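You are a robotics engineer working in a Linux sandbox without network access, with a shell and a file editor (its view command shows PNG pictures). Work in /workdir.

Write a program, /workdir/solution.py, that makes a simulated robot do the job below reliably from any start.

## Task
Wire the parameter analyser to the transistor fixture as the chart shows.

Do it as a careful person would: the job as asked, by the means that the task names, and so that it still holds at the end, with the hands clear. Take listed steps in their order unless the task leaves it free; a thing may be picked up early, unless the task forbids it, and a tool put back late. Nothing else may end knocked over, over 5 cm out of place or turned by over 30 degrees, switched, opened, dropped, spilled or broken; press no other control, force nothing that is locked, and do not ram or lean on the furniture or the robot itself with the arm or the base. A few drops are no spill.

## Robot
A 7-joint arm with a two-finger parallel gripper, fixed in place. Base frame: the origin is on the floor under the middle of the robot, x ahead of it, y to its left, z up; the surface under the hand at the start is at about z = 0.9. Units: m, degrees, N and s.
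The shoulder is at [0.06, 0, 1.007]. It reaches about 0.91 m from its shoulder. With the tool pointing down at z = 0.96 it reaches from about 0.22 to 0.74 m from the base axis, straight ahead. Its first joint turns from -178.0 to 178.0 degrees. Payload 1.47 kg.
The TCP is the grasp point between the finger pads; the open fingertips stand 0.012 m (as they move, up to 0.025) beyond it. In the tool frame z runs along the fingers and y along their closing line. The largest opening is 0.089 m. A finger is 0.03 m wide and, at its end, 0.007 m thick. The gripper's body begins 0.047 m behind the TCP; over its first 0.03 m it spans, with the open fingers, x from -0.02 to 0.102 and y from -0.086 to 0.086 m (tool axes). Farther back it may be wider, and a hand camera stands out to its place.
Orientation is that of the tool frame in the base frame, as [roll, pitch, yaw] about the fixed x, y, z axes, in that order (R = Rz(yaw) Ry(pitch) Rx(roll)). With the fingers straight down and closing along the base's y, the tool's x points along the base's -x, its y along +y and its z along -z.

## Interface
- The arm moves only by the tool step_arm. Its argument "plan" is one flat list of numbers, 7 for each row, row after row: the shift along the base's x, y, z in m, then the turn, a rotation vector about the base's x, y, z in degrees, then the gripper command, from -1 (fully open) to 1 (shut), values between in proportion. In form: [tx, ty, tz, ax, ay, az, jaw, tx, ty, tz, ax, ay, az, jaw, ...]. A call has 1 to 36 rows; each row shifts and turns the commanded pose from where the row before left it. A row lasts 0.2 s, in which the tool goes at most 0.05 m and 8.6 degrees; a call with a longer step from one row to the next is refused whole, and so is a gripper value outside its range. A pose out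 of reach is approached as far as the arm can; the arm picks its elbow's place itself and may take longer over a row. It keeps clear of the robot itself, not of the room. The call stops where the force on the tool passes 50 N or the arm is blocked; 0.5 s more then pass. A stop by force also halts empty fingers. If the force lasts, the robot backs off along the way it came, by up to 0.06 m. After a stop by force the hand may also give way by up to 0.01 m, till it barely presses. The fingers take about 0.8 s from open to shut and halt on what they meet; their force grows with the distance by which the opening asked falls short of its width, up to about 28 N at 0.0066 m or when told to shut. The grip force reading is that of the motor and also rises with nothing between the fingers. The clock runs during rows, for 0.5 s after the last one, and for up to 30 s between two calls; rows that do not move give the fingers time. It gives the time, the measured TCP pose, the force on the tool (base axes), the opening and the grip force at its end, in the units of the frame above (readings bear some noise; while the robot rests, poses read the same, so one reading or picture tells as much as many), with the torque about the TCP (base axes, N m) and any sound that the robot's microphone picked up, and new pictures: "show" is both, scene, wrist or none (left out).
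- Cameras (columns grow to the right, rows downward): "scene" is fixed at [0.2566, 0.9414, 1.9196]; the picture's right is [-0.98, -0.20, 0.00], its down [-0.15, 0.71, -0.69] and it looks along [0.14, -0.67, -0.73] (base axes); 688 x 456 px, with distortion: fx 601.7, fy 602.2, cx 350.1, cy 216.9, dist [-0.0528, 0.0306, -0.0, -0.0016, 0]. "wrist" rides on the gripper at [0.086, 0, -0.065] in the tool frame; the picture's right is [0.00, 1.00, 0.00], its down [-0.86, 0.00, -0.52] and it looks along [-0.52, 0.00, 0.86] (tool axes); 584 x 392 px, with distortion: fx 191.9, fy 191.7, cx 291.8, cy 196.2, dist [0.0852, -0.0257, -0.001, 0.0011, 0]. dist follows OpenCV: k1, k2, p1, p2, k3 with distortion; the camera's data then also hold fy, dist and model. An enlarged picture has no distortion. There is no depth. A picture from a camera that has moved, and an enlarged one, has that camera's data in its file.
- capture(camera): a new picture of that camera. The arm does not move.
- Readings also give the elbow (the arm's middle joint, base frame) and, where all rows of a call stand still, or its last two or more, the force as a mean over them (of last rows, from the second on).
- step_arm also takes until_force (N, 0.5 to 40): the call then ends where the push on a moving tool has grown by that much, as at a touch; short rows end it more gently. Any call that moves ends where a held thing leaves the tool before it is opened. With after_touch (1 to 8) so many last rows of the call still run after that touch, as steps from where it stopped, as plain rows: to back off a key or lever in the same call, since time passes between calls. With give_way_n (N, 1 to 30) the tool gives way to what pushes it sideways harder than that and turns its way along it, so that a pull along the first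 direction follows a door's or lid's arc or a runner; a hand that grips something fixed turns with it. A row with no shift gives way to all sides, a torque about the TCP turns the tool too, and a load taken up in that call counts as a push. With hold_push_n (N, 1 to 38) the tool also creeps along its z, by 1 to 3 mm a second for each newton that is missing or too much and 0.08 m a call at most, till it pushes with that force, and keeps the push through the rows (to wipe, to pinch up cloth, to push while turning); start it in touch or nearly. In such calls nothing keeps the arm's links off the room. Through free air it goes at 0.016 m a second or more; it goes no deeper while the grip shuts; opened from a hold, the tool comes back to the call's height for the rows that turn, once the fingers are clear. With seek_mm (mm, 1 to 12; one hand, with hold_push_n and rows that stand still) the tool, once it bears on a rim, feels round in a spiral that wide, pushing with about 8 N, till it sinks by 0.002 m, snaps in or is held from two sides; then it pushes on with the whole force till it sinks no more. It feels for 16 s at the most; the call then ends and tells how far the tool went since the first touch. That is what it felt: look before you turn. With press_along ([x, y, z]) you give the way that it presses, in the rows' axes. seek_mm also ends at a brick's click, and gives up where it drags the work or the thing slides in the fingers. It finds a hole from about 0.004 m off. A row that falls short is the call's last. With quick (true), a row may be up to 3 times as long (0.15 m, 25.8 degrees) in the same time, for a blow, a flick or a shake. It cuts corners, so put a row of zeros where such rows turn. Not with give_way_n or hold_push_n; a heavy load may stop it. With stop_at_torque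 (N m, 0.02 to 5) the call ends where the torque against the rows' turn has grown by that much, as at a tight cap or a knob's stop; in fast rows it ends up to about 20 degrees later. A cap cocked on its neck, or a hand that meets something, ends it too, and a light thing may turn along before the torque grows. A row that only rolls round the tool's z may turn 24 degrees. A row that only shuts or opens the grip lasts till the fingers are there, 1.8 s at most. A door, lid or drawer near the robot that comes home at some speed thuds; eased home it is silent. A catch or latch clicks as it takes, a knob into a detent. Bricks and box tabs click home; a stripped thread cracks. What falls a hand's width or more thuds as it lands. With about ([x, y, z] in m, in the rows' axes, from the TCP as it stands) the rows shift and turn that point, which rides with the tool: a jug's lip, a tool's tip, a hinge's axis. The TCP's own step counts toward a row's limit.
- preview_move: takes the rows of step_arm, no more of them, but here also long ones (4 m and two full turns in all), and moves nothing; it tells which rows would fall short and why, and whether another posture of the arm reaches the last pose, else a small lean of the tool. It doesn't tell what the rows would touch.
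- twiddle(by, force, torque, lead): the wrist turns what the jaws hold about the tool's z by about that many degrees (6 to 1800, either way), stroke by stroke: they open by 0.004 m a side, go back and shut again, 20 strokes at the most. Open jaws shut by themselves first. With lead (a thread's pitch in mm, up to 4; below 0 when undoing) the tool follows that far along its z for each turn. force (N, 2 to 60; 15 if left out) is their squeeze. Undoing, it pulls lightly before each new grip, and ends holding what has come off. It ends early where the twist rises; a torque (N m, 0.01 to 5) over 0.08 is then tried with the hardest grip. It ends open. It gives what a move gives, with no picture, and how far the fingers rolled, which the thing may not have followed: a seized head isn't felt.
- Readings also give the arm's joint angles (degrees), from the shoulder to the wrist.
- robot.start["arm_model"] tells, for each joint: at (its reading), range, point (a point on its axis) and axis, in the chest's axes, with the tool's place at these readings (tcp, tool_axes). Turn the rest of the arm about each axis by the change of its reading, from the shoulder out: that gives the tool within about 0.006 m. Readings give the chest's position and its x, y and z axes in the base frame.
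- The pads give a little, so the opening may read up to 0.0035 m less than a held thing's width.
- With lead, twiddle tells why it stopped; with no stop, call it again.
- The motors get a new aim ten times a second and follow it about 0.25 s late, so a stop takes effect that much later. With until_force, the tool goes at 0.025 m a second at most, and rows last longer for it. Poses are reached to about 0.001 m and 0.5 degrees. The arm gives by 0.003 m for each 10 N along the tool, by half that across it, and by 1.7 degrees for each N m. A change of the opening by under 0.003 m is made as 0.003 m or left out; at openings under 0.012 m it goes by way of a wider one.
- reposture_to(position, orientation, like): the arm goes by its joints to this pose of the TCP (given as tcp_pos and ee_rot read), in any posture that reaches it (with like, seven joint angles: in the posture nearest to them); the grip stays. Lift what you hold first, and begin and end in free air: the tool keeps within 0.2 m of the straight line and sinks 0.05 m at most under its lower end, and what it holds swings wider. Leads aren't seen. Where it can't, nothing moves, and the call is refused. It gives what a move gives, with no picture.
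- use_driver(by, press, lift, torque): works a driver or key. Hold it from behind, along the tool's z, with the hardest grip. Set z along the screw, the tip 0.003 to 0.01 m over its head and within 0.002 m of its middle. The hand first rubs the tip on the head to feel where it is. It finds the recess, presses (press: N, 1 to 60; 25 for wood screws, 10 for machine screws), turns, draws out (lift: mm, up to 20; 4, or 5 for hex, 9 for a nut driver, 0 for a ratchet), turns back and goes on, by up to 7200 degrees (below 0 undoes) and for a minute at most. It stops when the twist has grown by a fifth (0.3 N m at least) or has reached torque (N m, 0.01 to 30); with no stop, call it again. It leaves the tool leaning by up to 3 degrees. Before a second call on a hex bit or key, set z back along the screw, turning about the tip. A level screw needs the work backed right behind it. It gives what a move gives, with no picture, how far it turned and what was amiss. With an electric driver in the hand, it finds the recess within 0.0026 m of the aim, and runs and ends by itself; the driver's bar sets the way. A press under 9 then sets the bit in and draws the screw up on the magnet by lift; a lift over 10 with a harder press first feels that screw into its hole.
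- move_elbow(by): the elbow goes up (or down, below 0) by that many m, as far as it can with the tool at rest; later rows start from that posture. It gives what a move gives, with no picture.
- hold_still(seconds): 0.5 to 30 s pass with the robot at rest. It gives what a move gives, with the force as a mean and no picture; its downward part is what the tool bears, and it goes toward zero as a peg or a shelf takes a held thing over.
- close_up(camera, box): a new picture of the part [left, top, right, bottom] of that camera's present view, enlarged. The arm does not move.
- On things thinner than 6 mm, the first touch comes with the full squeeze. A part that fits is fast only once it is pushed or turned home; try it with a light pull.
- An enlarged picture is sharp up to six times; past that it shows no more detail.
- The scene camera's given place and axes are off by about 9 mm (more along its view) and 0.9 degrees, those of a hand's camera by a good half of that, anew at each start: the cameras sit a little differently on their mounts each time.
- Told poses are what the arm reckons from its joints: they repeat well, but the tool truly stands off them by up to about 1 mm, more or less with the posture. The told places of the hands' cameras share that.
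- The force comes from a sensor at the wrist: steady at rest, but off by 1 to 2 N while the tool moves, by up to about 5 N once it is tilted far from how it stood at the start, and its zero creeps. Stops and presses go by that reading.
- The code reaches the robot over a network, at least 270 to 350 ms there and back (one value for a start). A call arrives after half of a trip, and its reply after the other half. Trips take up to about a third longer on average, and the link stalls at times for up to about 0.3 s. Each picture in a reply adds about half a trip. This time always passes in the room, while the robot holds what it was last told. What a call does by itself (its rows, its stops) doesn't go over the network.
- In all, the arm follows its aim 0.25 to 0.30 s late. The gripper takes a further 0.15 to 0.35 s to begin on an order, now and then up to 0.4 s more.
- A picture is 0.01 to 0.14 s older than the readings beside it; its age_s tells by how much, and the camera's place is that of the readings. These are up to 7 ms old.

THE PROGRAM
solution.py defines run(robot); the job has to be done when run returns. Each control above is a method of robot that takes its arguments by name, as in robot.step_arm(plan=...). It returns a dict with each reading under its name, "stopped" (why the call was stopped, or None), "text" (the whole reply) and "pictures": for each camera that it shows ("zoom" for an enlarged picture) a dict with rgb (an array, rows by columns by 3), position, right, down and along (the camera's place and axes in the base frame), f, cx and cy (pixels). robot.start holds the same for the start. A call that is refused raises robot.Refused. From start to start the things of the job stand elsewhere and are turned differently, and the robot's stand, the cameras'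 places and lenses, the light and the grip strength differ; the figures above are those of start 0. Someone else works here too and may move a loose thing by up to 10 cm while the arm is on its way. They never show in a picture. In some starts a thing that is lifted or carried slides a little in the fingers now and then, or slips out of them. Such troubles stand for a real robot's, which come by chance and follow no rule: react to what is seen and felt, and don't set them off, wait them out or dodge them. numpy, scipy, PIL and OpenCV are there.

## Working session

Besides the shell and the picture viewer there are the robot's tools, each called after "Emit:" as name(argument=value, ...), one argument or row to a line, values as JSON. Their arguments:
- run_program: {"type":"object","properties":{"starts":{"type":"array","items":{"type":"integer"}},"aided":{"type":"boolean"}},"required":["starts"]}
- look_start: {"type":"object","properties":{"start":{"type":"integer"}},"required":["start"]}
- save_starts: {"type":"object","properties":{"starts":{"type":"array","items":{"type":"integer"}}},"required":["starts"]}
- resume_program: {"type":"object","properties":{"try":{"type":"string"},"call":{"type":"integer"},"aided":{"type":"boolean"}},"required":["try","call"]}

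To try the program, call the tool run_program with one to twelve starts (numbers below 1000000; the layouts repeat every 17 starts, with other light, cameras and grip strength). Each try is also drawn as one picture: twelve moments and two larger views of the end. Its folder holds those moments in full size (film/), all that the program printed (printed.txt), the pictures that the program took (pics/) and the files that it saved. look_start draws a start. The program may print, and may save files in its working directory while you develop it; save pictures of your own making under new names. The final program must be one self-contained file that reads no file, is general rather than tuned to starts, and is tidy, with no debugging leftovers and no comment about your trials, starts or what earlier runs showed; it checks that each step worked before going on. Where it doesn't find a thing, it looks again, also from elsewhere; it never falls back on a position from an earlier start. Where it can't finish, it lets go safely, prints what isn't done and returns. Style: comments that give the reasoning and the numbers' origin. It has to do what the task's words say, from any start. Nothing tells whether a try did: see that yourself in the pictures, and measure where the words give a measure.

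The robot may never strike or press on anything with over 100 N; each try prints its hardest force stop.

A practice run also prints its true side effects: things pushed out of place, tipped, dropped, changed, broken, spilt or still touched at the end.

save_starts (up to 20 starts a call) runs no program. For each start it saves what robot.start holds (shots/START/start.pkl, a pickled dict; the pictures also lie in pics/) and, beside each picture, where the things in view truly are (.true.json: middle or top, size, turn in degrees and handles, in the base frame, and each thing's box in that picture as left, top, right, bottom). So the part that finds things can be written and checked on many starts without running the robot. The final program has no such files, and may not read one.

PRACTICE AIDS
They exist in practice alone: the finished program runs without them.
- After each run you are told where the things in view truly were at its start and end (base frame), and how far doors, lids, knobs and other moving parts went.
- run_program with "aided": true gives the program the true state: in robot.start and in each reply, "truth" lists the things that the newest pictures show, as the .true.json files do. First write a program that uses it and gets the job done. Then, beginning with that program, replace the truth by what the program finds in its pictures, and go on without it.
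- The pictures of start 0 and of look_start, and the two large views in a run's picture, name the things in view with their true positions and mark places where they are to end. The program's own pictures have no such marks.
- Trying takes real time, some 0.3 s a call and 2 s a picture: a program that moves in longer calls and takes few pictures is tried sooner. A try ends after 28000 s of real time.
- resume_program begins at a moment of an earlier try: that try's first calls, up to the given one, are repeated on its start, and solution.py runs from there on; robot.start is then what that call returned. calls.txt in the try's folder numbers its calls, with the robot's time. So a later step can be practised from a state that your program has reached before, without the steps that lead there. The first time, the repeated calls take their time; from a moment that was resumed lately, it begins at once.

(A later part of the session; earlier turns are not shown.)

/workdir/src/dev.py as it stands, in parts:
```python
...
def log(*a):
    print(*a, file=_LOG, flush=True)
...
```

```bash
cd /workdir; cat src/g_wire.py
```

```text
# ---------------------------------------------------------------- plugging in

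# Where the pin's tip stands in the tool frame after a firm grasp, and how deep it goes when seated.
USUAL_TIP, SEATED_DEPTH = np.array([0.0125, 0.0, 0.0495]), 0.0142
# A plug that is askew binds at the first depth. One with a cord squeezed under it may click
# all the same, but stays 2 to 3 mm short and so doesn't reach the second.
BOUND_DEPTH, LEAST_DEPTH = 0.0103, 0.0132
# A plug that runs true clicks home at 10 to 19 N. From about 34 N it slides in the fingers, and the
# bent arm would drive them onto the box; so a plug that resists is gripped anew, not forced.
PUSH_LIMITS = (19, 19, 21, 26)
# The ways (back, left) by which the pin brushes cords off a socket before the third and the
# fourth push. They keep clear of the plugs beside it and of the clamp on the fixture.
SWEEPS = ((), (), ((0.024, 0), (0, 0), (-0.03, 0.022), (-0.04, 0), (-0.03, -0.022), (-0.008, 0)),
          ((-0.03, 0), (0.018, 0.007), (0.024, 0), (0.018, -0.007)))
# The arm yields about half a millimetre for each newton; a little less is safe to correct by.
YIELD = np.array([0.00025, 0.00025, 0.00045])
# Where along the hand to set the pin down. Feeling round finds the hole from about 5 mm off.
PROBES = (0.0005, 0.0065, -0.0055)
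BLOCKED = "a cord stays under it"


class Wirer(Handler):
    """Takes plugs to their sockets."""

    def __init__(self, arm):
        super().__init__(arm)
        # Leads that have been held upright for long; their cords keep the bend.
        self.bent = set()

    def routes(self, grasp, box, index, tip=USUAL_TIP):
        """Poses that bring a plug from its grasp to just over a socket: the short way round, then the long."""
        swing = wrap(self.azimuth - grasp.azimuth)
        for way in (1, -1) if swing < 0 else (-1, 1):
            # Twenty degrees off square keep the last joint off its stop.
            axes = lean(box.azimuth + 160 * way, PICK_TILT - 90)
            over = box.socket(index) - axes @ tip
            front = over + UP * 0.07 - heading(box.azimuth) * 0.12
            turning = [grasp.pose(0.12, self.on_table(front - 0.05 * self.ahead), swing + way * angle)
                       for angle in (0, 90) if way * swing > 0]
            yield [grasp.pose(0.04), *turning, (front, axes), (over + UP * 0.07, axes), (over + UP * 0.014, axes)]

    def push(self, zero, limit, over):
        """Push the held plug down step by step; over is the hand's place with an upright pin on the
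        socket's mouth. Gives 'seated', 'missed', 'jammed' (in the mouth) or 'stuck'."""
        arm = self.arm
        square = arm.axes
        arm.shift(-UP * 0.022, step=0.003, until_force=2.5)
        record = []
        force = depth = 0.0
        sought = rocked = False
        for _ in range(18):
            if not sought and force > 3.5 and depth < 0.0025:
                sought = True
                arm.send([np.zeros(6)] * 3, hold_push_n=5, seek_mm=6, press_along=[0, 0, -1])
                arm.take_reading(arm.look())
                record.append('S')
            elif not rocked and force > 13:
                # A pin that is a little askew binds; rocking it round lets it find its line.
                rocked, pivot = True, arm.place + arm.axes @ USUAL_TIP + UP * 0.006
                tilts = [turn(heading(way), 2.0) for way in range(0, 361, 45)] + [np.eye(3)]
                arm.move(*[(pivot + tilt @ (arm.place - pivot), tilt @ arm.axes) for tilt in tilts], step=0.001)
                record.append('R')
            else:
                # The arm bends under the push. Following the side force and undoing the turn keep the pin square.
                bent = Rotation.from_matrix(square @ arm.tool_axes.T).as_rotvec(degrees=True)
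                arm.send([np.r_[(arm.force - zero) * YIELD * [1, 1, 0] - UP * 0.0025, 0.8 * bent]])
            force, depth = (arm.force - zero)[2], (over - arm.tcp)[2]
            record.append(f"{depth * 1000:.1f}:{force:.0f}({np.hypot(*(arm.force - zero)[:2]):.0f})")
            # In its socket the pin goes 4 mm deep at once, and 8 mm by about 10 N.
            missed, jammed = sought and depth < 0.0025, force > 15 and depth < 0.006
            if ("snap" in arm.heard or missed or jammed or force > limit
                    or depth > SEATED_DEPTH + 0.006 or arm.width < SQUARE_HOLD[0]):
                break
        # Take the strain out of the arm, short of pulling at the plug.
        for _ in range(2):
            arm.move((arm.place + (arm.force - zero - UP * 2) * YIELD, square), step=0.01)
        result = "seated" if "snap" in arm.heard else "missed" if missed else "jammed" if jammed else "stuck"
        log('push', result, *record)
        return result

    def straighten(self, over):
        """A plug that leans in the fingers jams in the socket's mouth. Under a push it drops in
        as the hand swings about the pin's tip toward its proper place; True if it did."""
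        arm = self.arm
        axis = arm.axes[:, 1] * np.sign((over - arm.look().tcp) @ np.cross(arm.axes[:, 1], UP))
        arm.shift(-UP * 0.005, step=0.002)
        pivot, load, tilt = arm.place + arm.axes @ USUAL_TIP, arm.force[2], turn(axis, 3)
        for _ in range(7):
            arm.move((pivot + tilt @ (arm.place - pivot), tilt @ arm.axes), step=0.001)
            log('swung', arm.force, load, (arm.tcp + arm.tool_axes @ USUAL_TIP - pivot) * 1000, axis)
            if arm.force[2] < load - 4:
                self.press_home()
                return True
        return False

    def seat(self, tip, box, index):
        """Get the plug that is held over a socket into it: 'seated', or what went wrong."""
        arm, axes, back = self.arm, self.arm.axes, heading(box.azimuth)
        # Between the pads the plug can be out of place only along the hand.
        along = np.cross(axes[:, 1], UP)
        along *= np.sign(along @ back)
        zero, arm.heard = arm.force, ""

        def pin_at(offset, height):
            return box.socket(index) + offset + UP * height - axes @ tip, axes

        def lift(height):
            self.carry((np.r_[arm.place[:2], pin_at(0.0, height)[0][2]], axes), step=0.005)

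        def go_exactly(pose):
            self.carry(pose, step=0.01)
            arm.take_reading(arm.look())
            arm.move(pose, step=0.005)

        for limit, sweep in zip(PUSH_LIMITS, SWEEPS):
            # A touch on the top tells how far the pin reaches; a plug that has slid far is taken anew.
            lift(0.014)
            self.carry(pin_at(back * 0.018, 0.009))
            arm.move(pin_at(back * 0.018, -0.008), step=0.002, until_force=3)
            longer = (arm.look().tcp - pin_at(back * 0.018, 0.0)[0])[2]
            log('touch', round(longer * 1000, 1))
            if not -0.005 < longer < 0.007:
                return "it sits badly in the fingers"
            tip = tip - UP @ axes * longer
            if sweep:
                # Going up first frees any cord that the plug has been holding down.
                way = [box.point(*point) - box.centre for point in sweep]
                lift(0.06)
                self.carry(pin_at(way[0], 0.06), pin_at(way[0], 0.012), step=0.01)
                self.carry(*[pin_at(offset, 0.002) for offset in way], step=0.005, until_force=3)
                log('swept', arm.reply['stopped'])
            over = pin_at(0.0, 0.0)[0]
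            for probe in PROBES:
                lift(0.006)
                go_exactly(pin_at(probe * along, 0.006))
                result = self.push(zero, limit, over)
                if result != "missed":
                    break
            if result == "seated":
                self.press_home()
                depth = (over - arm.look().tcp)[2]
                log('depth', round(depth * 1000, 1))
                if depth > LEAST_DEPTH:
                    return result
            elif result == "missed" or arm.width < SQUARE_HOLD[0] or (result == "jammed" and not self.straighten(over)):
                return "its pin did not enter"
            # Let go, the plug stands up straight in its socket; so it is taken anew there.
            tip = USUAL_TIP
            arm.grip(0.021)
            go_exactly(pin_at(0.0, -BOUND_DEPTH))
            arm.grip(0.0)
            if not self.pluck(zero):
                return "seated"
        return BLOCKED

    def pluck(self, zero):
        """Pull the held plug out, so briskly that the light box can't follow; True if it came."""
        self.arm.shift(UP * 0.022)
        came = (zero - self.arm.force)[2] < 6
        log('plucked', self.arm.heard, self.arm.force - zero)
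        if came:
            self.arm.heard = ""
        else:
            self.arm.shift(-UP * 0.022, step=0.002)
        return came

    def press_home(self):
        """A plug clicks about a millimetre short of its seat, and slides on at 10 N."""
        before = self.arm.tcp
        self.arm.shift(-UP * 0.014, step=0.002, until_force=13)
        log('pressed', ((before - self.arm.tcp)[2] * 1000).round(1), self.arm.force)

    def way_in(self, pose):
        """The poses by which the open hand comes to a plug that stands in a socket."""
        place, axes = pose
        return [(place - axes[:, 2] * 0.11 + UP * 0.09, axes), (place - axes[:, 2] * 0.05, axes)]

    def insert(self, grasp, route, tip, box, index):
        """Seat the held plug in its socket and leave it there; if it won't go, lay it back."""
        arm, passed, result = self.arm, [], None
        for pose in route:
            if not self.draw(pose):
                result = "its lead is caught"
            elif arm.width > SQUARE_HOLD[1]:
                result = "it is skew in the fingers"
            if result:
                break
            passed.append(pose)
        else:
            result = self.seat(tip, box, index)
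            if result == "seated":
                arm.grip(0.024)
                arm.move(*self.way_in((arm.place, route[-1][1]))[::-1])
                return
            self.carry((np.r_[arm.place[:2], route[-2][0][2]], route[-2][1]), step=0.01)
        for pose in passed[:len(route) - 1][::-1]:
            self.draw(pose)
        self.lay_down(grasp, grasp.point)
        if result == BLOCKED:
            self.unblock(box, index)
        raise Trouble(f"the plug did not go into the {box.name}: {result}")

    def unblock(self, box, index):
        """Take out the plug whose cord keeps springing back over a socket; it is put in again later.
        Cords arch toward the other box, so it is the nearest one on the outer side."""
        side = 1 if box is self.boxes[0] else -1
        outer = [other for other in box.plugged if (index - other) * side > 0]
        if outer:
            self.unplug(box, min(outer, key=lambda other: abs(index - other)), box.point(-0.22, -0.07 * side), side)

    def unplug(self, box, index, place, side):
        """Pull a plug out again and lay it at a place on the bench, pointing to this side."""
        arm, grasp = self.arm, Grasp(self.on_table(place), self.azimuth + 90 * side)
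        for _, *route in self.routes(grasp, box, index):
            seated = (route[-1][0] - UP * (0.014 + SEATED_DEPTH), route[-1][1])
            approach = [grasp.pose(0.2), *route[:-2], *self.way_in(seated)]
            if self.stage(*approach, seated):
                break
        else:
            raise Trouble(f"the plug in the {box.name} is out of reach")
        arm.opening = 0.024
        arrived = arm.move(*approach)
        arm.take_reading(arm.look())
        zero = arm.force
        if arrived and arm.move(seated, step=0.005, until_force=6):
            arm.grip(0.0)
        if not (ANY_HOLD[0] < arm.width < SQUARE_HOLD[1] and self.pluck(zero)):
            raise Trouble(f"the plug in the {box.name} did not come out")
        self.bent.add(box.plugged.pop(index))
        log('unplugged')
        for pose in (*route[-2::-1], grasp.pose(0.3)):
            self.draw(pose)
        self.lay_down(grasp, grasp.point)

    def connect(self, colour, box, index):
        """One attempt to get one of this lead's plugs into a socket, or at least nearer to that."""
        def foreseen(plug):
            grasp = next(self.plug_grasps(plug, True))
            return [grasp.pose(), *next(self.routes(grasp, box, index))]

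        plug = self.locate(colour, 1 if box is self.boxes[0] else -1, foreseen)
        if not plug:
            if not self.haul(colour):
                if not self.seated_ends(colour):
                    raise Trouble(f"the {colour} lead was not found")
                # Drawn across the bench by its seated end, the lead brings the lost plug into the open.
                analyser, fixture = self.boxes
                away, side = (analyser, 1) if fixture.outside(self.lost_at) < analyser.outside(self.lost_at) else (fixture, -1)
                self.unplug(*self.seated_ends(colour)[0], away.point(-0.27, side * 0.19), side)
            return
        ready = not (self.is_tucked(plug) or self.tries(plug.centre) % 4)
        grasps = list(filter(self.promising, self.plug_grasps(plug, True))) if ready else []
        for way, grasp in product((0, 1), grasps):
            if self.can_go(grasp.pose(0.07), grasp.pose(), *list(self.routes(grasp, box, index))[way]):
                break
        else:
            return self.relocate(plug)
        view = self.take(grasp, SQUARE_HOLD, colour in self.bent)
        tip = grasp.point + PIN_TIP * heading(grasp.azimuth) + UP * PLUG_WIDTH / 2
        tip = (tip - view.tcp) @ view.tool_axes * [1, 0, 1]
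        log('tip', tip * 1000, 'way', way)
        self.bent.add(colour)
        self.insert(grasp, list(self.routes(grasp, box, index, tip))[way], tip, box, index)
        self.bent.remove(colour)
        box.plugged[index] = colour

    def wire(self, ends):
        """Make these connections (colour, box, socket) lead by lead; one that keeps resisting is left open."""
        for colour in dict.fromkeys(end[0] for end in ends):
            for attempt in range(14):
                still_open = [end for end in ends if end[0] == colour and end[2] not in end[1].plugged]
                if still_open:
                    end = still_open[attempt // 7 % len(still_open)]
                    log('=====', colour, end[1].name, end[2])
                    self.persist(lambda: self.connect(*end), 1)
                if self.snagged:
                    self.snagged = False
                    for box in self.boxes:
                        self.unpinch(box, [colour])

    def lying_plugs(self):
        """From a new map: the places of each colour's plugs on the bench."""
        self.overlook()
        bench = self.map.on_bench(0.0)
        return {colour: [plug.centre for plug in self.mapped_plugs(colour) if self.map.at(bench, plug.centre) > 0.5][:2]
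                for colour in COLOURS}

    def layering(self):
        """For each lead, those that lie on top of it."""
        plugs = self.lying_plugs()
        # From nearer to the robot the fingers hide no cord. Eight close-ups show the crossings sharply.
        place, axes = self.high_pose(self.azimuth)
        self.arm.move((place - 0.12 * self.ahead, axes))
        middle = self.on_table(np.mean([box.point(-BOX_FRONT, 0.0) for box in self.boxes], axis=0))
        views = [self.arm.look_at([middle - self.ahead * (front + a) + self.left * (left + b) for a in (0, 0.19) for b in (0, 0.26)])
                 for front in (0.0, 0.18) for left in (-0.5, -0.25, 0.0, 0.25)]
        on_top = cords_on_top(Patch(views, self.map.grid, self.hidden), plugs)
        log('on top', {k: v for k, v in on_top.items() if v}, 'unseen', [k for k, v in plugs.items() if len(v) < 2])
        return on_top

    def in_order(self, ends, on_top):
        """The connections lead by lead. Leads go from the boxes outward, so that no loose one gets
        buried; but each waits for those on top of it, which it would carry onto the boxes."""
        plugs = {colour: np.array(places or [np.zeros(3)]) for colour, places in self.lying_plugs().items()}
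        order, met = [], set()

        def queue(colour):
            if colour not in met:
                met.add(colour)
                for upper in on_top[colour]:
                    queue(upper)
                order.append(colour)

        for colour in sorted(COLOURS, key=lambda colour: (not self.seated_ends(colour), self.in_front(plugs[colour]).mean())):
            queue(colour)
        log('order', order)
        # Of a lead's two ends, that one goes first which drags the other plug the least.
        return sorted(ends, key=lambda end: (order.index(end[0]), np.linalg.norm(plugs[end[0]] - end[1].socket(end[2]), axis=1).max()))

    def inspect(self, box):
        """The sockets that have lost their plug; cords may hide one, so look from three sides."""
        empty = set()
        self.go_over()
        for aside in (0.0, 0.1, -0.1):
            self.arm.move(camera_pose(box.point(-0.22, aside) + UP * 0.24, box.azimuth, 28))
            view = self.arm.look_at(box.corners())
            # A bare socket matches by over 0.9, and one with a plug in it by under 0.8.
            empty |= {index for index in box.plugged if spot_socket(view, box.socket(index), 0.002)[1] > 0.85}
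            log('stands', box.name, [round(spot_socket(view, box.socket(index), 0.002)[1], 2) for index in range(SOCKETS)])
        return empty
```

```bash
cd /workdir; cat lg.py; ls runs | tail -5; ls runs/055* | head -30; grep -n "plucked" runs/055*/*/log.txt 2>/dev/null | head -60
```

```text
import sys,re
run,s=int(sys.argv[1]),sys.argv[2]
a=int(sys.argv[3]) if len(sys.argv)>3 else 0; b=int(sys.argv[4]) if len(sys.argv)>4 else 10**9
skip=sys.argv[5].split(',') if len(sys.argv)>5 else []
n=0; last=None; rep=[]
for l in open(f'/workdir/runs/{run:03d}_start{s}/log.txt'):
    l=l.rstrip().replace('np.float64','').replace('array','')
    if l.startswith('   .'):
        n=int(l.split()[1])
        if 'calls' in skip and a<=n<=b: print(l[:170])
        continue
    if a<=n<=b and l.split()[0] not in skip and l.split()[0] not in ('strain','mount'):
        print(n,re.sub(r'(\d\.\d{3})\d+',r'\1',re.sub(r' +',' ',l))[:260])
055_start138
055_start139
055_start140
055_start141
055_start142
runs/055_start131:
calls.txt
film.png
log.txt
printed.txt
solution.py

runs/055_start132:
calls.txt
film.png
log.txt
printed.txt
solution.py

runs/055_start133:
calls.txt
film.png
log.txt
printed.txt
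solution.py

runs/055_start134:
calls.txt
film.png
log.txt
printed.txt
solution.py

runs/055_start135:
calls.txt
```

```bash
cd /workdir; cat src/a_geometry.py src/b_arm.py src/j_main.py
```

```text
"""Wire the parameter analyser to the transistor fixture as the wiring chart shows."""
from itertools import combinations, islice, product

import cv2
import numpy as np
from scipy import ndimage
from scipy.optimize import least_squares
from scipy.spatial.transform import Rotation

UP = np.array([0.0, 0.0, 1.0])
MAX_OPENING = 0.089


class Trouble(Exception):
    """A step did not work; the text says which."""


# ---------------------------------------------------------------- geometry

def heading(azimuth):
    """The level unit vector at this azimuth (degrees from the base's x)."""
    return np.array([np.cos(np.radians(azimuth)), np.sin(np.radians(azimuth)), 0.0])


def azimuth_of(vector):
    return float(np.degrees(np.arctan2(vector[1], vector[0])))


def wrap(angle):
    return (angle + 180.0) % 360.0 - 180.0


def turn(axis, angle):
    return Rotation.from_rotvec(np.asarray(axis, float) * angle, degrees=True).as_matrix()


def lean(azimuth, tilt):
    """Tool axes with the camera's side toward the azimuth and the fingers tilted that way."""
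    a, t = heading(azimuth), np.radians(tilt)
    z = a * np.sin(t) - UP * np.cos(t)
    x = a * np.cos(t) + UP * np.sin(t)
    return np.column_stack([x, np.cross(z, x), z])


def stations(first, last, most_turn, most_shift=np.inf):
    """Poses (place, axes) evenly spread over the straight way from one pose to another, ending with that."""
    shift, rotation = last[0] - first[0], Rotation.from_matrix(last[1] @ first[1].T).as_rotvec(degrees=True)
    count = int(max(np.linalg.norm(shift) / most_shift, np.linalg.norm(rotation) / most_turn)) + 1
    return [(first[0] + share * shift, turn(rotation, share) @ first[1]) for share in np.arange(1, count + 1) / count]


def level_grid(centre, azimuth, half_length, half_width, cell):
    """Points of a level patch, laid out as seen from above with the azimuth at the top."""
    rows, columns = (int(round(h / cell)) for h in (half_length, half_width))
    ahead = -cell * np.arange(-rows, rows + 1)[:, None, None]
    left = -cell * np.arange(-columns, columns + 1)[None, :, None]
    return centre + ahead * heading(azimuth) + left * heading(azimuth + 90)


def grid_point(grid, row, column):
    return grid[0, 0] + row * (grid[1, 0] - grid[0, 0]) + column * (grid[0, 1] - grid[0, 0])


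def peak(score):
    """Row, column (to a part of a cell, by a parabola) and value of a map's highest point."""
    i, j = np.unravel_index(np.argmax(score), score.shape)

    def offset(line, k):
        if not 0 < k < len(line) - 1:
            return 0.0
        bend = line[k - 1] - 2 * line[k] + line[k + 1]
        return 0.5 * (line[k - 1] - line[k + 1]) / bend if bend < 0 else 0.0

    return i + offset(score[:, j], i), j + offset(score[i], j), float(score[i, j])


def correlate(image, template, mask=None):
    """Normalised correlation; flat places, where it is undefined, count as no match."""
    score = cv2.matchTemplate(np.float32(image), np.float32(template), cv2.TM_CCOEFF_NORMED,
                              mask=None if mask is None else np.float32(mask))
    return np.where(np.abs(np.nan_to_num(score, nan=9.0)) <= 1.001, score, 0.0)


# ---------------------------------------------------------------- cameras

# The hand camera's place and axes (right, down, along) in the tool frame, from the data sheet.
CAMERA_PLACE = np.array([0.0861, 0.0, -0.0655])
CAMERA_SQUINT = 31.12
CAMERA_AXES = turn([0, 1, 0], -CAMERA_SQUINT) @ turn(UP, 90)


class View:
    """A picture with its camera. mount is the true camera's shift and turn from the told one."""

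    def __init__(self, picture, mount=np.zeros(6)):
        self.picture = picture
        self.rgb = picture["rgb"]
        self.focal = np.array([picture["f"], picture.get("fy", picture["f"])])
        self.middle = np.array([picture["cx"], picture["cy"]])
        self.dist = np.array(picture.get("dist", np.zeros(5)), float)
        told = np.column_stack([picture["right"], picture["down"], picture["along"]])
        told = Rotation.from_matrix(told).as_matrix()
        self.place = picture["position"] + told @ mount[:3]
        self.axes = told @ Rotation.from_rotvec(mount[3:]).as_matrix()
        # The told camera pose is steadier than the TCP reading, so it serves as the tool's pose.
        self.tool_axes = told @ CAMERA_AXES.T
        self.tcp = picture["position"] - self.tool_axes @ CAMERA_PLACE

    def project(self, points):
        local = (np.asarray(points) - self.place) @ self.axes
        depth = np.maximum(local[..., 2], 1e-6)
        x, y = local[..., 0] / depth, local[..., 1] / depth
        k1, k2, p1, p2, _ = self.dist
        r2 = x * x + y * y
        scale = 1 + k1 * r2 + k2 * r2 * r2
        bent = np.stack([x * scale + 2 * p1 * x * y + p2 * (r2 + 2 * x * x),
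                         y * scale + p1 * (r2 + 2 * y * y) + 2 * p2 * x * y], -1)
        # Beyond the picture's corners the distortion polynomial folds back.
        return np.where((r2 < 3.2)[..., None], bent * self.focal + self.middle, -1000.0)

    def ray(self, pixel):
        flat = (np.asarray(pixel, float) - self.middle) / self.focal
        x, y = cv2.undistortPoints(flat.reshape(1, 1, 2), np.eye(3), self.dist).ravel()
        return self.axes @ np.array([x, y, 1.0])

    def on_plane(self, pixel, point, normal=UP):
        ray = self.ray(pixel)
        return self.place + ray * ((point - self.place) @ normal) / (ray @ normal)

    def sample(self, points):
        """The colours seen at a grid of points, and which of them lie in the picture."""
        pixels = np.float32(self.project(points))
        limit = np.array(self.rgb.shape[1::-1]) - 2
        colours = cv2.remap(self.rgb, pixels[..., 0], pixels[..., 1], cv2.INTER_CUBIC,
                            borderMode=cv2.BORDER_REPLICATE)
        return np.float32(colours), ((pixels >= 1) & (pixels <= limit)).all(-1)


# ---------------------------------------------------------------- the arm

class Arm:
    """Moves the tool through absolute poses; keeps the commanded pose, which the rows shift."""

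    def __init__(self, robot):
        self.robot = robot
        self.reply = robot.start
        self.lens = robot.start["pictures"]["wrist"]
        self.mount = np.zeros(6)
        self.opening = robot.start["gripper_width"]
        self.heard = ""
        self.take_reading()

    def take_reading(self, view=None):
        """Go on from where the tool is. The readings' noise is about 1 mm at the fingertips,
        so before fine work this is done with a picture, whose pose has none."""
        self.place, self.axes = (view.tcp, view.tool_axes) if view else (self.tcp, self.tool_axes)

    @property
    def tcp(self):
        return np.array(self.reply["tcp_pos"])

    @property
    def tool_axes(self):
        return Rotation.from_euler("xyz", self.reply["ee_rot"], degrees=True).as_matrix()

    @property
    def force(self):
        return np.array(self.reply["wrist_force"])

    @property
    def width(self):
        return self.reply["gripper_width"]

    @property
    def joints(self):
        return np.array(self.reply["joint angles"])

    def send(self, rows, **options):
        """Run rows of (shift, turn); True if they all ran."""
        jaw = float(np.clip(1 - 2 * self.opening / MAX_OPENING, -1, 1))
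        for first in range(0, len(rows), 36):
            part = rows[first:first + 36]
            plan = [float(number) for row in part for number in (*row, jaw)]
            self.reply = self.robot.step_arm(plan=plan, **options)
            self.heard += str(self.reply.get("heard") or "")
            for row in part:
                self.place = self.place + row[:3]
                self.axes = Rotation.from_rotvec(row[3:], degrees=True).as_matrix() @ self.axes
            # Rows that fall short are not reported as a stop, but leave the tool elsewhere too.
            if self.reply["stopped"] or "out of reach" in self.reply["text"] or np.linalg.norm(self.tcp - self.place) > 0.04:
                self.take_reading()
                return False
        return True

    def move(self, *poses, step=0.04, **options):
        """Go straight from pose to pose (place, axes); True if nothing stopped the arm."""
        rows, place, axes = [], self.place, self.axes
        for next_place, next_axes in poses:
            shift = next_place - place
            rotation = Rotation.from_matrix(next_axes @ axes.T).as_rotvec(degrees=True)
            count = int(np.ceil(max(np.linalg.norm(shift) / step, np.linalg.norm(rotation) / 8, 1)))
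            rows += [np.r_[shift, rotation] / count] * count
            place, axes = next_place, next_axes
        return self.send(rows, **options)

    def shift(self, by, **options):
        return self.move((self.place + by, self.axes), **options)

    def grip(self, opening, **options):
        self.opening = opening
        self.send([np.zeros(6)], **options)

    def reposture(self, place, axes, joints):
        """Go by the joints, which also undoes any twisted posture; True if the arm could."""
        angles = Rotation.from_matrix(axes).as_euler("xyz", degrees=True)
        try:
            self.reply = self.robot.reposture_to(position=[float(v) for v in place],
                                                 orientation=[float(v) for v in angles],
                                                 like=[float(v) for v in joints])
        except self.robot.Refused:
            return False
        self.take_reading()
        return not self.reply["stopped"]

    def look(self):
        return View(self.robot.capture(camera="wrist")["pictures"]["wrist"], self.mount)

    def expected_view(self):
        """The hand camera as it stands now, for aiming a close-up."""
        right, down, along = (self.tool_axes @ CAMERA_AXES).T
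        place = self.tcp + self.tool_axes @ CAMERA_PLACE
        return View(dict(self.lens, position=place, right=right, down=down, along=along), self.mount)

    def look_at(self, points):
        """A close-up that holds these points, at most six times enlarged (no sharper beyond)."""
        pixels = self.expected_view().project(np.reshape(points, (-1, 3)))
        size = np.array(self.lens["rgb"].shape[1::-1], float)
        low, high = np.clip(pixels.min(0), 0, size), np.clip(pixels.max(0), 0, size)
        half = size / 2 * max(((high - low) / size).max(), 1 / 6)
        middle = np.clip((low + high) / 2, half, size - half)
        box = [int(round(v)) for v in (*(middle - half), *(middle + half))]
        return View(self.robot.close_up(camera="wrist", box=box)["pictures"]["zoom"], self.mount)


def camera_pose(place, azimuth, tilt):
    """The tool pose that puts the hand camera here, looking tilt degrees from straight down."""
    axes = lean(azimuth, tilt + CAMERA_SQUINT)
    return place - axes @ CAMERA_PLACE, axes


def hand_blocks(opening):
    """The hand as blocks (x, y and z ranges in the tool frame), measured from pictures of it."""
    w = opening / 2
    finger = [(-0.016, 0.016, w, w + 0.007, -0.021, 0.024),
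              (-0.008, 0.008, w, w + 0.014, -0.021, 0.013),
              (-0.014, 0.014, w, w + 0.018, -0.030, -0.016),
              (-0.007, 0.007, w, w + 0.035, -0.046, -0.028),
              (-0.008, 0.008, w, w + 0.053, -0.068, -0.042)]
    body = [(-0.025, 0.025, -0.053, 0.053, -0.080, -0.047),
            (-0.038, 0.038, -0.053, 0.053, -0.155, -0.080),
            (-0.058, -0.035, -0.013, 0.013, -0.126, -0.086),
            (0.020, 0.102, -0.020, 0.020, -0.095, -0.050),
            (-0.050, 0.050, -0.050, 0.050, -0.300, -0.155)]
    return finger + [(x0, x1, -y1, -y0, z0, z1) for x0, x1, y0, y1, z0, z1 in finger] + body


def block_points(block, spacing):
    spans = [np.linspace(low, high, int((high - low) / spacing) + 2) for low, high in np.reshape(block, (3, 2))]
    return np.stack(np.meshgrid(*spans), -1).reshape(-1, 3)


# The camera mast on the robot's own stand, and how far the elbow's middle must keep from it.
MAST, MAST_CLEARANCE = np.array([-0.095, 0.16]), 0.125


class Chain:
    """The arm's joints, to foresee the postures that a path will bring."""

    def __init__(self, start):
        model = start["arm_model"]
        chest, chest_axes = np.array(start["chest position"]), np.array(start["chest axes"]).T
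        self.zero, self.limits = np.array(model["at"]), np.array(model["range"])
        self.points = chest + np.array(model["point"]) @ chest_axes.T
        self.directions = np.array(model["axis"]) @ chest_axes.T
        self.tcp = chest + chest_axes @ model["tcp"]
        self.axes = chest_axes @ np.array(model["tool_axes"]).T

    def forward(self, joints):
        turns = Rotation.from_rotvec(self.directions * (joints - self.zero)[:, None], degrees=True).as_matrix()
        rotation, shift, points, directions = np.eye(3), np.zeros(3), [], []
        for point, direction, own in zip(self.points, self.directions, turns):
            points.append(rotation @ point + shift)
            directions.append(rotation @ direction)
            rotation = rotation @ own
            shift = points[-1] - rotation @ point
        return rotation @ self.tcp + shift, rotation @ self.axes, np.array(points), np.array(directions)

    def reach(self, joints, place, axes):
        """The joints for a pose by the least motion, which is how the arm chooses too; or None."""
        for _ in range(25):
            tcp, tool, points, directions = self.forward(joints)
            error = np.r_[place - tcp, Rotation.from_matrix(axes @ tool.T).as_rotvec()]
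            if np.abs(error).max() < 0.001:
                return joints
            jacobian = np.vstack([np.cross(directions, tcp - points).T, directions.T])
            change = jacobian.T @ np.linalg.solve(jacobian @ jacobian.T + 1e-4 * np.eye(6), error)
            joints = joints + np.degrees(change) * min(1.0, 0.3 / np.abs(change).max())
        return None

    def strain(self, joints, poses, floor):
        """How awkward the way through these poses is: under 1 it is safe, and 0 is easy."""
        worst = 0.0
        for pose in poses:
            for station in stations(self.forward(joints)[:2], pose, 14, 0.06):
                joints = self.reach(joints, *station)
                if joints is None:
                    return np.inf
                elbow = self.forward(joints)[2][2:4]
                margin = np.minimum(joints - self.limits[:, 0], self.limits[:, 1] - joints).min()
                worst = max(worst, 1 - (margin - 6) / 24, 1 - (elbow[:, 2].min() - floor - 0.17) / 0.1,
                            1 - (np.linalg.norm(elbow[:, :2] - MAST, axis=1).min() - MAST_CLEARANCE) / 0.05)
        return worst

    def best_posture(self, poses, floor):
        """The strain and the joints of the best elbow swing to begin these poses with."""
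        place, axes = poses[0]
        bearing = azimuth_of(place)
        roll = wrap(bearing - azimuth_of(axes[:, 0]))
        best = (np.inf, None)
        for swing in (0, 25, -25, 50, -50, 80, -80):
            joints = self.reach(np.array([bearing + swing, -30, -swing, 100, 0, 80, roll]), place, axes)
            if joints is not None:
                strain = self.strain(joints, poses, floor) + abs(swing) / 500
                if strain < best[0]:
                    best = (strain, joints)
            if best[0] < 0.25:
                break
        return best


# ---------------------------------------------------------------- the job

def wire_as_charted(worker):
    """Do the job; gives the connections (colour, box, socket) that are still open."""
    worker.survey()
    chart = read_chart(worker)
    log('CHART', chart)
    ends = [(colour, box, index) for colour, *sockets in chart for box, index in zip(worker.boxes, sockets)]
    on_top = worker.layering()
    worker.free_leads(ends)
    for _ in range(3):
        worker.wire(worker.in_order(ends, on_top))
        worker.overlook()
        for box in worker.boxes:
            for index in worker.inspect(box):
                del box.plugged[index]
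        still_open = [(colour, box, index) for colour, box, index in ends if index not in box.plugged]
        if not still_open:
            break
    return still_open


def run(robot):
    worker = Freer(Arm(robot))
    try:
        missing = [f"the {colour} lead is not in the {box.name}'s socket {index + 1} from the left"
                   for colour, box, index in wire_as_charted(worker)]
    except (Trouble, robot.Refused) as trouble:
        missing = [f"the wiring is unfinished, because {trouble}"]
    worker.withdraw()
    worker.go_over()
    print("Not done: " + "; ".join(missing) if missing else "All seven leads are wired as the chart shows.")
```

```bash
cd /workdir; grep -n "plucked" runs/055*/log.txt | cut -c1-170; echo; python3 lg.py 55 134 562 680 | head -70
```

```text
runs/055_start131/log.txt:388:plucked  [-0.4 -0.3 -1. ]
runs/055_start131/log.txt:420:plucked  [-0.5  0.  -0.1]
runs/055_start131/log.txt:687:plucked  [-1.   0.9  0.3]
runs/055_start132/log.txt:474:plucked  [-0.1 -0.6 -0.2]
runs/055_start132/log.txt:505:plucked  [ 0.  -0.3  0.4]
runs/055_start133/log.txt:145:plucked  [-0.2  0.1  0. ]
runs/055_start133/log.txt:628:plucked  [ 0.2  0.  -1.8]
runs/055_start133/log.txt:660:plucked  [-0.5  0.5 -0.4]
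runs/055_start133/log.txt:705:plucked snap [ 10.2   3.2 -22.9]
runs/055_start133/log.txt:827:plucked  [-0.1  0.2  0.1]
runs/055_start133/log.txt:859:plucked  [0.  0.2 0.6]
runs/055_start133/log.txt:895:plucked  [-0.2  0.2  0.2]
runs/055_start133/log.txt:1342:plucked  [-0.3  0.   0.3]
runs/055_start133/log.txt:1375:plucked  [-0.1  0.5 -0.1]
runs/055_start134/log.txt:400:plucked  [-0.1  0.7 -1.1]
runs/055_start134/log.txt:602:plucked  [ 0.2  0.3 -0.9]
runs/055_start134/log.txt:637:plucked  [ 0.1 -0.1  0.2]
runs/055_start134/log.txt:792:plucked  [-0.2  0.2  0. ]
runs/055_start134/log.txt:824:plucked  [ 0.1 -0.1 -1.5]
runs/055_start134/log.txt:864:plucked  [  7.1   2.2 -22.3]
runs/055_start134/log.txt:1044:plucked  [-0.6  0.3  0. ]
runs/055_start134/log.txt:1076:plucked  [0.  0.6 0.1]
runs/055_start134/log.txt:1232:plucked  [ 0.  -0.1 -1.1]
runs/055_start134/log.txt:1263:plucked  [0.2 0.3 0.4]
runs/055_start134/log.txt:1547:plucked  [-0.4  0.   0. ]
runs/055_start134/log.txt:1578:plucked  [-0.3 -0.3  0.2]
runs/055_start134/log.txt:1614:plucked  [ 0.3 -0.4 -1. ]
runs/055_start135/log.txt:792:plucked  [ 0.2 -0.1 -0.2]
runs/055_start135/log.txt:825:plucked  [ 0.1  0.1 -0.2]
runs/055_start135/log.txt:863:plucked  [ 0.4 -0.1  0.3]
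runs/055_start135/log.txt:1202:plucked  [0.3 0.1 0.2]
runs/055_start135/log.txt:1234:plucked  [-0.2  0.4 -0.3]
runs/055_start135/log.txt:1270:plucked  [-0.9  0.7  0.7]
runs/055_start136/log.txt:498:plucked  [ 0.2 -0.2 -0.1]
runs/055_start136/log.txt:533:plucked  [-0.1  0.1 -0.1]
runs/055_start136/log.txt:773:plucked  [-0.7  0.4 -0.9]
runs/055_start136/log.txt:805:plucked  [ 0.   0.6 -0.8]
runs/055_start137/log.txt:244:plucked  [ 0.5  0.3 -1.4]
runs/055_start137/log.txt:395:plucked  [-0.2 -0.1  0.4]
runs/055_start137/log.txt:888:plucked  [-0.3  0.2 -0.1]
runs/055_start137/log.txt:919:plucked  [-0.1 -0.4 -0.1]
runs/055_start137/log.txt:1075:plucked  [ 0.3 -0.8 -0.7]
runs/055_start137/log.txt:1109:plucked snappop [ 0.2 -0.5 -1.4]
runs/055_start138/log.txt:597:plucked  [ 0.2 -0.5  0.2]
runs/055_start138/log.txt:628:plucked  [ 0.1 -0.5  0.2]
runs/055_start138/log.txt:664:plucked  [-0.4  0.1 -1.6]
runs/055_start138/log.txt:989:plucked  [ 0.  -0.1  0.1]
runs/055_start138/log.txt:1021:plucked  [ 0.4 -0.1 -1.6]
runs/055_start139/log.txt:254:plucked  [-0.1 -0.2  0.1]
runs/055_start139/log.txt:285:plucked  [ 0.  -0.2  0. ]
runs/055_start139/log.txt:580:plucked  [-0.9 -0.1 -1.1]
runs/055_start139/log.txt:612:plucked  [ 0.4 -0.4  0.4]
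runs/055_start139/log.txt:648:plucked  [-0.5 -0.3 -0.2]
runs/055_start139/log.txt:925:plucked  [ 0.   0.1 -0.3]
runs/055_start139/log.txt:960:plucked  [-0.8  0.1 -1.5]
runs/055_start139/log.txt:996:plucked  [ 0.4  1.  -1.2]
runs/055_start140/log.txt:349:plucked  [-0.3  0.4 -0.1]
runs/055_start140/log.txt:381:plucked  [-0.2 -0.3 -0.2]
runs/055_start140/log.txt:650:plucked  [-0.3 -0.1  0.2]
runs/055_start140/log.txt:687:plucked snappop [0.1 0.1 0.5]
runs/055_start140/log.txt:839:plucked  [ 0.   0.2 -0.3]
runs/055_start140/log.txt:872:plucked  [-0.1  0.6 -0.6]
runs/055_start140/log.txt:967:plucked  [-0.1  0.1 -1.5]
runs/055_start140/log.txt:999:plucked  [-0.8 -0.4 -0.3]
runs/055_start140/log.txt:1036:plucked  [-0.1  0.  -0.4]
runs/055_start140/log.txt:1243:plucked  [-0.1  1.2 -0.7]
runs/055_start141/log.txt:272:plucked  [ 0.4  0.  -0.3]
runs/055_start141/log.txt:480:plucked  [ 0.4 -0.6  0.2]
runs/055_start141/log.txt:511:plucked  [ 0.3 -0.9 -1.3]
runs/055_start141/log.txt:660:plucked  [ 0.1  0.  -0.3]
runs/055_start141/log.txt:690:plucked  [-0.2  0.1 -0.3]
runs/055_start141/log.txt:891:plucked  [-0.1  0.5  0.1]
runs/055_start141/log.txt:922:plucked  [ 0.1  0.2 -0.6]
runs/055_start142/log.txt:301:plucked  [ 0.7  0.4 -1.7]
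runs/055_start142/log.txt:336:plucked  [-0.1  0.6 -0.2]
runs/055_start142/log.txt:775:plucked  [ 1.1 -0.2 -0.7]
runs/055_start142/log.txt:806:plucked  [ 0.  -0.2  1. ]
runs/055_start142/log.txt:908:plucked  [ 0.2 -0.1  0. ]
runs/055_start142/log.txt:940:plucked  [ 0.2 -0.3  0.1]
runs/055_start142/log.txt:979:plucked  [ 0.4  0.3 -0.2]

562 ===== blue analyser 2
567 rough [(([0.412, 0.329 , 0.906]), (99.5), 0.92), (([ 0.397 , -0.326, 0.906]), (-115.0), 0.9)]
570 close [(([0.413, 0.326, 0.908 ]), (98.0), 0.96)]
570 others []
570 take [0.413 0.326 0.9 ] az 98 tilt 50 roll 0 open 0.022 crowding 0.0
572 landed 0.2
574 width 0.013
574 tip [13.026 -0. 50.000] way 0
586 touch -0.5
604 push stuck 2.3:1(1) 3.8:4(0) 4.3:6(1) 4.9:8(0) 8.1:7(1) 8.1:11(3) 8.6:13(2) R 9.1:12(1) 9.1:14(2) 9.3:18(2) 9.4:19(2)
610 plucked [-0.2 0.2 0. ]
614 touch -0.1
633 push stuck 1.8:2(1) 3.9:3(1) 4.0:6(2) 4.9:7(1) 7.8:6(1) 8.0:10(2) 8.9:12(3) 9.4:14(2) R 9.7:12(0) 9.6:15(1) 9.7:19(4) 9.9:20(2)
639 plucked [ 0.1 -0.1 -1.5]
643 touch -0.6
646 swept None
669 push stuck 0.8:2(1) 0.9:6(2) S 4.9:1(2) 4.7:2(1) 4.7:6(2) 5.1:7(1) 7.5:7(0) 7.8:9(2) 8.3:11(0) 8.6:14(1) R 9.7:12(2) 9.6:16(2) 9.7:18(1) 10.3:21(2) 10.6:23(1)
675 plucked [ 7.1 2.2 -22.3]
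678 ===== blue fixture 3
```

```bash
cd /workdir; cat > t54.py <<'E'
import re,glob,sys
run=int(sys.argv[1])
for f in sorted(glob.glob(f'runs/{run:03d}_*/log.txt')):
    cur=None; rows=[]
    def flush():
        if cur and len([r for r in rows if r.startswith('push')])>1 and any('stuck' in r for r in rows):
            print(f.split('/')[1],cur)
            for r in rows:
                w=r.split()
                print('     ',' '.join(w[:2]), '...', ' '.join(w[-7:]) if w[0]=='push' else '')
    for l in open(f):
        l=l.strip()
        if l.startswith('====='): flush(); cur=l; rows=[]
        elif l.startswith('push') or l.startswith('depth'): rows.append(l)
    flush()
E
python3 t54.py 55 | head -150
```

```text
055_start131 ===== white analyser 6
      push stuck ... 7.8:11(1) 8.5:14(3) R 9.3:12(2) 9.3:15(1) 9.4:18(2) 9.6:20(3)
      push stuck ... 8.2:12(3) 8.6:14(1) R 9.5:14(2) 9.6:16(1) 9.5:18(1) 9.9:21(2)
      push seated ... 8.3:12(2) 8.9:15(4) R 9.8:14(3) 9.8:16(2) 9.9:18(0) 13.8:17(2)
      depth 14.6 ... 
055_start131 ===== black analyser 5
      push stuck ... 8.1:12(3) 8.5:13(2) R 9.5:12(1) 9.4:15(1) 9.5:18(2) 9.9:20(2)
      push seated ... 9.0:14(1) R 10.0:12(1) 9.8:16(2) 10.3:18(2) 12.5:19(2) 14.0:19(1)
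      depth 14.7 ... 
055_start132 ===== black fixture 6
      push stuck ... 8.4:11(1) 8.6:13(2) R 9.6:12(2) 9.5:16(3) 9.6:18(1) 10.2:21(1)
      push stuck ... 8.2:12(3) 8.7:14(1) R 9.5:13(2) 9.5:15(2) 9.6:18(2) 10.0:21(2)
      push seated ... 8.8:14(1) R 9.4:13(1) 9.4:16(1) 9.6:19(3) 9.9:20(1) 14.2:19(1)
      depth 14.2 ... 
055_start133 ===== blue fixture 3
      push stuck ... 8.6:11(1) 9.3:14(3) R 9.9:12(2) 10.1:16(4) 10.3:19(4) 10.5:21(2)
      push seated ... 8.7:11(3) 9.1:12(3) 9.3:16(2) R 10.2:14(1) 10.4:18(3) 13.5:15(1)
      depth 13.9 ... 
055_start133 ===== yellow analyser 4
      push stuck ... 8.7:12(3) 9.1:14(1) R 10.1:13(3) 10.1:16(2) 10.1:18(1) 10.6:21(2)
      push stuck ... 8.6:12(2) 8.8:14(3) R 9.5:13(1) 9.7:15(1) 9.8:18(3) 9.9:20(1)
      push seated ... 7.7:11(4) 7.6:13(0) 7.8:16(2) 8.5:18(1) 8.9:20(2) 9.6:21(1) 12.5:21(1)
      depth 13.0 ... 
055_start133 ===== white analyser 6
      push stuck ... 8.2:12(1) 8.5:15(1) R 9.4:13(0) 9.5:17(3) 9.5:19(2) 9.8:21(3)
      push stuck ... 8.7:12(2) 9.2:14(1) R 9.5:13(1) 9.7:15(2) 9.7:18(2) 9.9:20(1)
      push stuck ... 8.5:13(2) R 9.4:12(2) 9.4:15(2) 9.5:17(2) 9.6:19(1) 10.1:22(2)
      push seated ... 9.0:15(1) R 9.9:13(1) 9.8:17(0) 9.8:19(2) 10.2:22(3) 14.1:20(1)
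      depth 14.5 ... 
055_start133 ===== red analyser 0
      push stuck ... 8.5:12(2) 8.7:14(2) R 9.5:13(2) 9.5:15(1) 9.6:18(2) 9.9:20(3)
      push stuck ... 8.8:11(2) 9.1:13(2) R 9.6:12(1) 9.6:15(3) 9.7:17(2) 9.9:19(1)
      push seated ... 8.7:14(0) R 9.6:12(1) 9.7:15(0) 9.7:18(2) 10.0:20(3) 14.0:18(1)
      depth 14.1 ... 
055_start134 ===== white fixture 4
      push stuck ... 8.9:11(1) 9.2:13(2) R 10.0:12(1) 10.1:14(2) 10.2:18(2) 10.5:20(3)
      push seated ... 8.7:12(2) 9.2:14(3) R 10.0:12(1) 10.1:15(2) 10.1:16(1) 14.4:15(2)
      depth 14.1 ... 
055_start134 ===== orange fixture 0
      push stuck ... 8.1:11(1) 8.7:14(3) R 9.1:12(2) 9.1:16(1) 9.3:18(1) 9.9:21(2)
      push stuck ... 9.1:13(2) 9.6:14(1) R 10.2:13(1) 10.1:17(2) 10.3:18(1) 10.6:22(2)
      push seated ... 8.4:12(2) 8.8:15(3) R 10.1:13(2) 10.0:18(2) 10.1:20(3) 13.5:18(2)
      depth 14.2 ... 
055_start134 ===== blue analyser 2
      push stuck ... 8.1:11(3) 8.6:13(2) R 9.1:12(1) 9.1:14(2) 9.3:18(2) 9.4:19(2)
      push stuck ... 8.9:12(3) 9.4:14(2) R 9.7:12(0) 9.6:15(1) 9.7:19(4) 9.9:20(2)
      push stuck ... 8.6:14(1) R 9.7:12(2) 9.6:16(2) 9.7:18(1) 10.3:21(2) 10.6:23(1)
055_start134 ===== black fixture 6
      push stuck ... 8.5:12(1) 9.0:14(2) R 9.8:13(1) 9.9:17(3) 10.0:19(3) 10.3:21(1)
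      push stuck ... 8.6:12(1) 8.9:14(2) R 9.5:14(3) 9.8:15(1) 9.9:18(0) 10.2:20(2)
      push seated ... 8.7:14(2) R 9.7:13(1) 9.8:16(2) 9.9:18(2) 10.1:19(1) 14.3:19(1)
      depth 14.3 ... 
055_start134 ===== red analyser 0
      push stuck ... 8.8:10(1) 8.9:13(2) 9.8:15(0) R 10.5:14(1) 10.5:17(2) 10.4:20(3)
      push stuck ... 8.3:11(1) 8.6:13(1) 8.8:16(2) R 9.9:14(2) 9.8:17(2) 9.9:19(3)
      push seated ... 9.2:15(1) R 10.2:14(1) 10.2:16(1) 10.1:19(2) 10.4:21(3) 14.3:20(1)
      depth 14.5 ... 
055_start134 ===== blue analyser 2
      push stuck ... 8.7:13(3) R 9.3:12(2) 9.4:15(3) 9.5:17(3) 9.7:19(2) 9.8:22(1)
      push stuck ... 8.2:9(1) 8.5:12(2) 8.6:14(2) R 9.8:13(1) 9.8:16(1) 9.9:19(4)
      push stuck ... 8.7:12(0) 9.1:14(2) R 9.9:13(1) 9.9:17(2) 10.0:19(2) 10.3:22(3)
      push seated ... 8.9:14(1) R 9.6:12(3) 9.5:16(2) 9.7:18(1) 10.0:19(2) 13.3:19(1)
      depth 14.5 ... 
055_start135 ===== green fixture 1
      push stuck ... 8.7:9(2) 8.9:13(2) 9.6:16(3) R 11.1:13(1) 11.0:15(3) 11.4:20(3)
      push stuck ... 6.6:14(2) R 8.8:10(7) 9.3:13(1) 9.5:16(2) 9.9:18(2) 10.1:21(1)
      push stuck ... 7.9:14(3) R 9.6:10(4) 9.4:14(2) 9.7:16(1) 9.8:18(1) 10.8:21(3)
      push seated ... R 9.9:13(1) 9.9:16(1) 10.0:18(1) 10.2:20(2) 10.7:20(1) 14.4:21(1)
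      depth 14.6 ... 
055_start135 ===== red analyser 0
      push stuck ... 8.3:12(1) 8.6:14(1) R 9.5:13(1) 9.5:16(2) 9.6:18(2) 9.9:21(1)
      push stuck ... 8.5:12(1) 8.9:16(3) R 9.7:13(2) 9.8:16(2) 10.0:18(2) 10.0:22(1)
      push stuck ... 8.8:13(2) 9.0:15(3) R 10.0:14(3) 10.0:17(2) 10.1:18(2) 10.3:21(0)
      push seated ... 9.0:15(2) R 9.6:13(1) 9.6:16(1) 9.6:18(2) 9.9:22(3) 14.0:19(1)
      depth 14.2 ... 
055_start136 ===== yellow fixture 5
      push stuck ... 7.6:11(1) 8.3:13(2) 8.8:16(2) R 9.6:14(1) 9.5:17(1) 9.5:19(3)
      push stuck ... 8.2:12(2) 8.9:14(1) R 9.4:13(2) 9.5:15(1) 9.5:18(2) 9.9:20(0)
      push seated ... 8.7:14(2) R 9.7:13(1) 9.7:16(2) 9.7:18(2) 11.3:20(1) 14.0:20(1)
      depth 14.2 ... 
055_start136 ===== orange fixture 0
      push stuck ... 7.9:10(1) 8.4:12(1) 8.6:15(2) R 9.7:14(1) 9.7:16(2) 10.0:20(4)
      push stuck ... 7.9:9(2) 8.6:13(4) R 9.4:11(3) 9.5:14(2) 9.5:16(1) 9.7:20(4)
      push seated ... 8.3:14(3) R 9.3:12(2) 9.3:15(2) 9.3:18(1) 10.0:20(2) 12.9:20(2)
      depth 14.2 ... 
055_start137 ===== orange analyser 1
      push stuck ... 6.9:12(1) 7.0:15(3) R 9.4:10(4) 9.1:14(1) 9.5:16(2) 10.2:20(3)
      push seated ... 8.6:15(1) R 9.9:13(2) 9.8:16(1) 10.0:19(1) 11.4:17(2) 14.0:20(2)
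      depth 14.6 ... 
055_start137 ===== yellow fixture 5
      push stuck ... 8.6:12(3) 9.0:13(1) R 9.9:13(2) 9.9:15(1) 10.0:18(1) 10.4:20(2)
      push seated ... 8.8:12(3) 9.0:14(1) R 9.8:14(1) 9.7:16(2) 10.0:19(1) 14.0:17(0)
      depth 14.2 ... 
055_start137 ===== red analyser 0
      push stuck ... 8.2:12(3) 8.7:14(2) R 9.7:13(1) 9.7:15(2) 9.7:18(1) 10.1:21(2)
      push stuck ... 8.1:10(2) 8.5:14(4) R 9.3:12(3) 9.4:14(2) 9.4:18(2) 9.7:20(1)
      push seated ... 8.8:14(3) R 9.6:14(2) 9.7:16(2) 9.8:19(2) 10.0:21(2) 14.1:18(1)
      depth 14.6 ... 
055_start137 ===== blue fixture 3
      push stuck ... 8.0:10(2) 8.6:13(3) 9.0:16(3) R 10.1:15(3) 10.1:18(2) 10.5:21(4)
      push seated ... 7.9:11(3) 8.4:13(2) R 9.3:12(2) 9.4:15(3) 9.5:19(2) 12.5:17(1)
      depth 13.1 ... 
      push seated ... 8.1:10(2) 8.7:13(3) R 9.4:12(2) 9.4:15(2) 9.9:20(5) 12.5:18(0)
      depth 13.6 ... 
055_start138 ===== green analyser 3
      push stuck ... 8.5:12(3) 8.6:13(2) 8.9:15(0) R 9.9:14(1) 10.0:17(1) 10.0:19(2)
      push stuck ... 8.3:11(2) 8.7:12(1) 9.1:15(1) R 10.1:14(1) 10.2:17(2) 10.1:20(2)
      push stuck ... 8.8:13(2) 9.0:15(1) R 9.9:14(1) 9.9:17(1) 10.0:19(1) 10.3:22(2)
      push seated ... 9.1:14(3) R 9.9:14(2) 10.1:15(1) 10.1:18(2) 10.3:20(2) 14.3:18(2)
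      depth 14.3 ... 
055_start138 ===== red analyser 0
      push stuck ... 8.3:11(1) 8.8:13(2) R 9.4:12(2) 9.5:14(1) 9.6:17(1) 9.8:20(2)
      push stuck ... 8.7:13(2) 9.0:14(2) R 10.0:13(1) 10.1:16(1) 10.1:18(2) 10.4:20(1)
      push seated ... 8.8:14(0) R 9.9:13(1) 9.8:16(1) 10.0:18(1) 10.3:20(1) 14.4:19(2)
      depth 14.5 ... 
055_start139 ===== yellow fixture 5
      push stuck ... R 8.4:8(4) 8.6:12(1) 9.0:14(2) 9.3:16(1) 9.4:18(2) 9.8:21(3)
      push stuck ... 7.9:11(0) 8.2:12(2) 8.5:15(2) R 9.5:14(1) 9.6:18(2) 9.8:19(3)
      push seated ... 8.2:14(3) R 9.1:13(1) 9.1:15(1) 9.2:18(3) 9.5:20(1) 13.7:17(2)
      depth 14.0 ... 
055_start139 ===== orange analyser 1
      push stuck ... 8.5:13(1) 8.9:15(1) R 9.8:14(0) 9.8:17(1) 9.8:19(2) 10.2:22(2)
      push stuck ... 8.2:13(2) 8.9:15(1) R 9.8:14(0) 9.7:17(1) 9.6:19(2) 10.1:21(2)
      push stuck ... 8.4:13(2) 8.9:15(1) R 9.3:13(1) 9.4:17(2) 9.3:19(3) 9.7:22(1)
      push seated ... 8.8:14(1) R 9.8:13(3) 9.6:16(1) 9.7:18(1) 10.1:20(2) 14.0:18(2)
      depth 14.6 ... 
055_start139 ===== black fixture 6
      push stuck ... 8.3:13(2) 8.6:14(2) R 9.3:14(1) 9.4:17(2) 9.3:19(1) 9.6:22(3)
      push stuck ... 8.1:12(1) 8.5:14(2) R 9.1:13(1) 9.1:15(3) 9.4:18(1) 9.5:20(1)
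      push stuck ... 8.3:12(2) 8.6:14(1) R 9.5:13(1) 9.4:17(4) 9.5:18(1) 9.9:21(2)
      push seated ... R 9.0:13(1) 9.0:15(1) 9.1:17(1) 9.3:20(2) 9.9:22(3) 13.7:20(2)
      depth 14.4 ... 
055_start140 ===== yellow analyser 4
      push stuck ... 8.8:12(3) 9.4:14(0) R 10.3:13(1) 10.5:17(2) 10.3:18(2) 10.6:21(2)
      push stuck ... 9.1:12(3) 9.6:15(1) R 10.3:13(1) 10.3:16(1) 10.2:18(2) 10.6:20(1)
      push seated ... 9.0:13(1) R 9.7:11(1) 9.7:14(1) 9.7:17(2) 10.1:19(3) 14.3:16(0)
      depth 14.2 ... 
055_start140 ===== green fixture 1
      push stuck ... 10.9:13(3) 12.3:13(1) R 12.4:13(1) 12.2:16(2) 12.3:18(2) 12.4:22(2)
      push seated ... 12.3:11(1) 12.4:14(1) R 13.2:13(1) 13.2:17(2) 13.2:18(1) 14.0:23(4)
      depth 12.6 ... 
      push seated ... 8.6:4(1) 8.6:7(3) 9.3:8(0) 10.0:10(2) 10.5:12(1) 12.6:13(0) 14.1:14(1)
      depth 14.1 ... 
055_start140 ===== red fixture 2
      push stuck ... 8.9:11(1) 9.6:14(3) R 10.7:12(1) 12.0:15(2) 12.4:18(2) 12.5:20(3)
      push stuck ... 8.8:11(2) 9.4:14(3) R 10.6:12(2) 11.0:15(1) 12.5:16(1) 12.4:19(2)
      push seated ... 8.8:11(2) 9.3:14(1) R 10.3:12(2) 10.5:15(2) 12.5:15(1) 14.0:18(2)
      depth 13.6 ... 
055_start140 ===== red analyser 0
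      push stuck ... 8.7:13(1) 9.1:15(1) R 9.8:14(1) 9.9:16(1) 10.1:18(2) 10.2:21(2)
```

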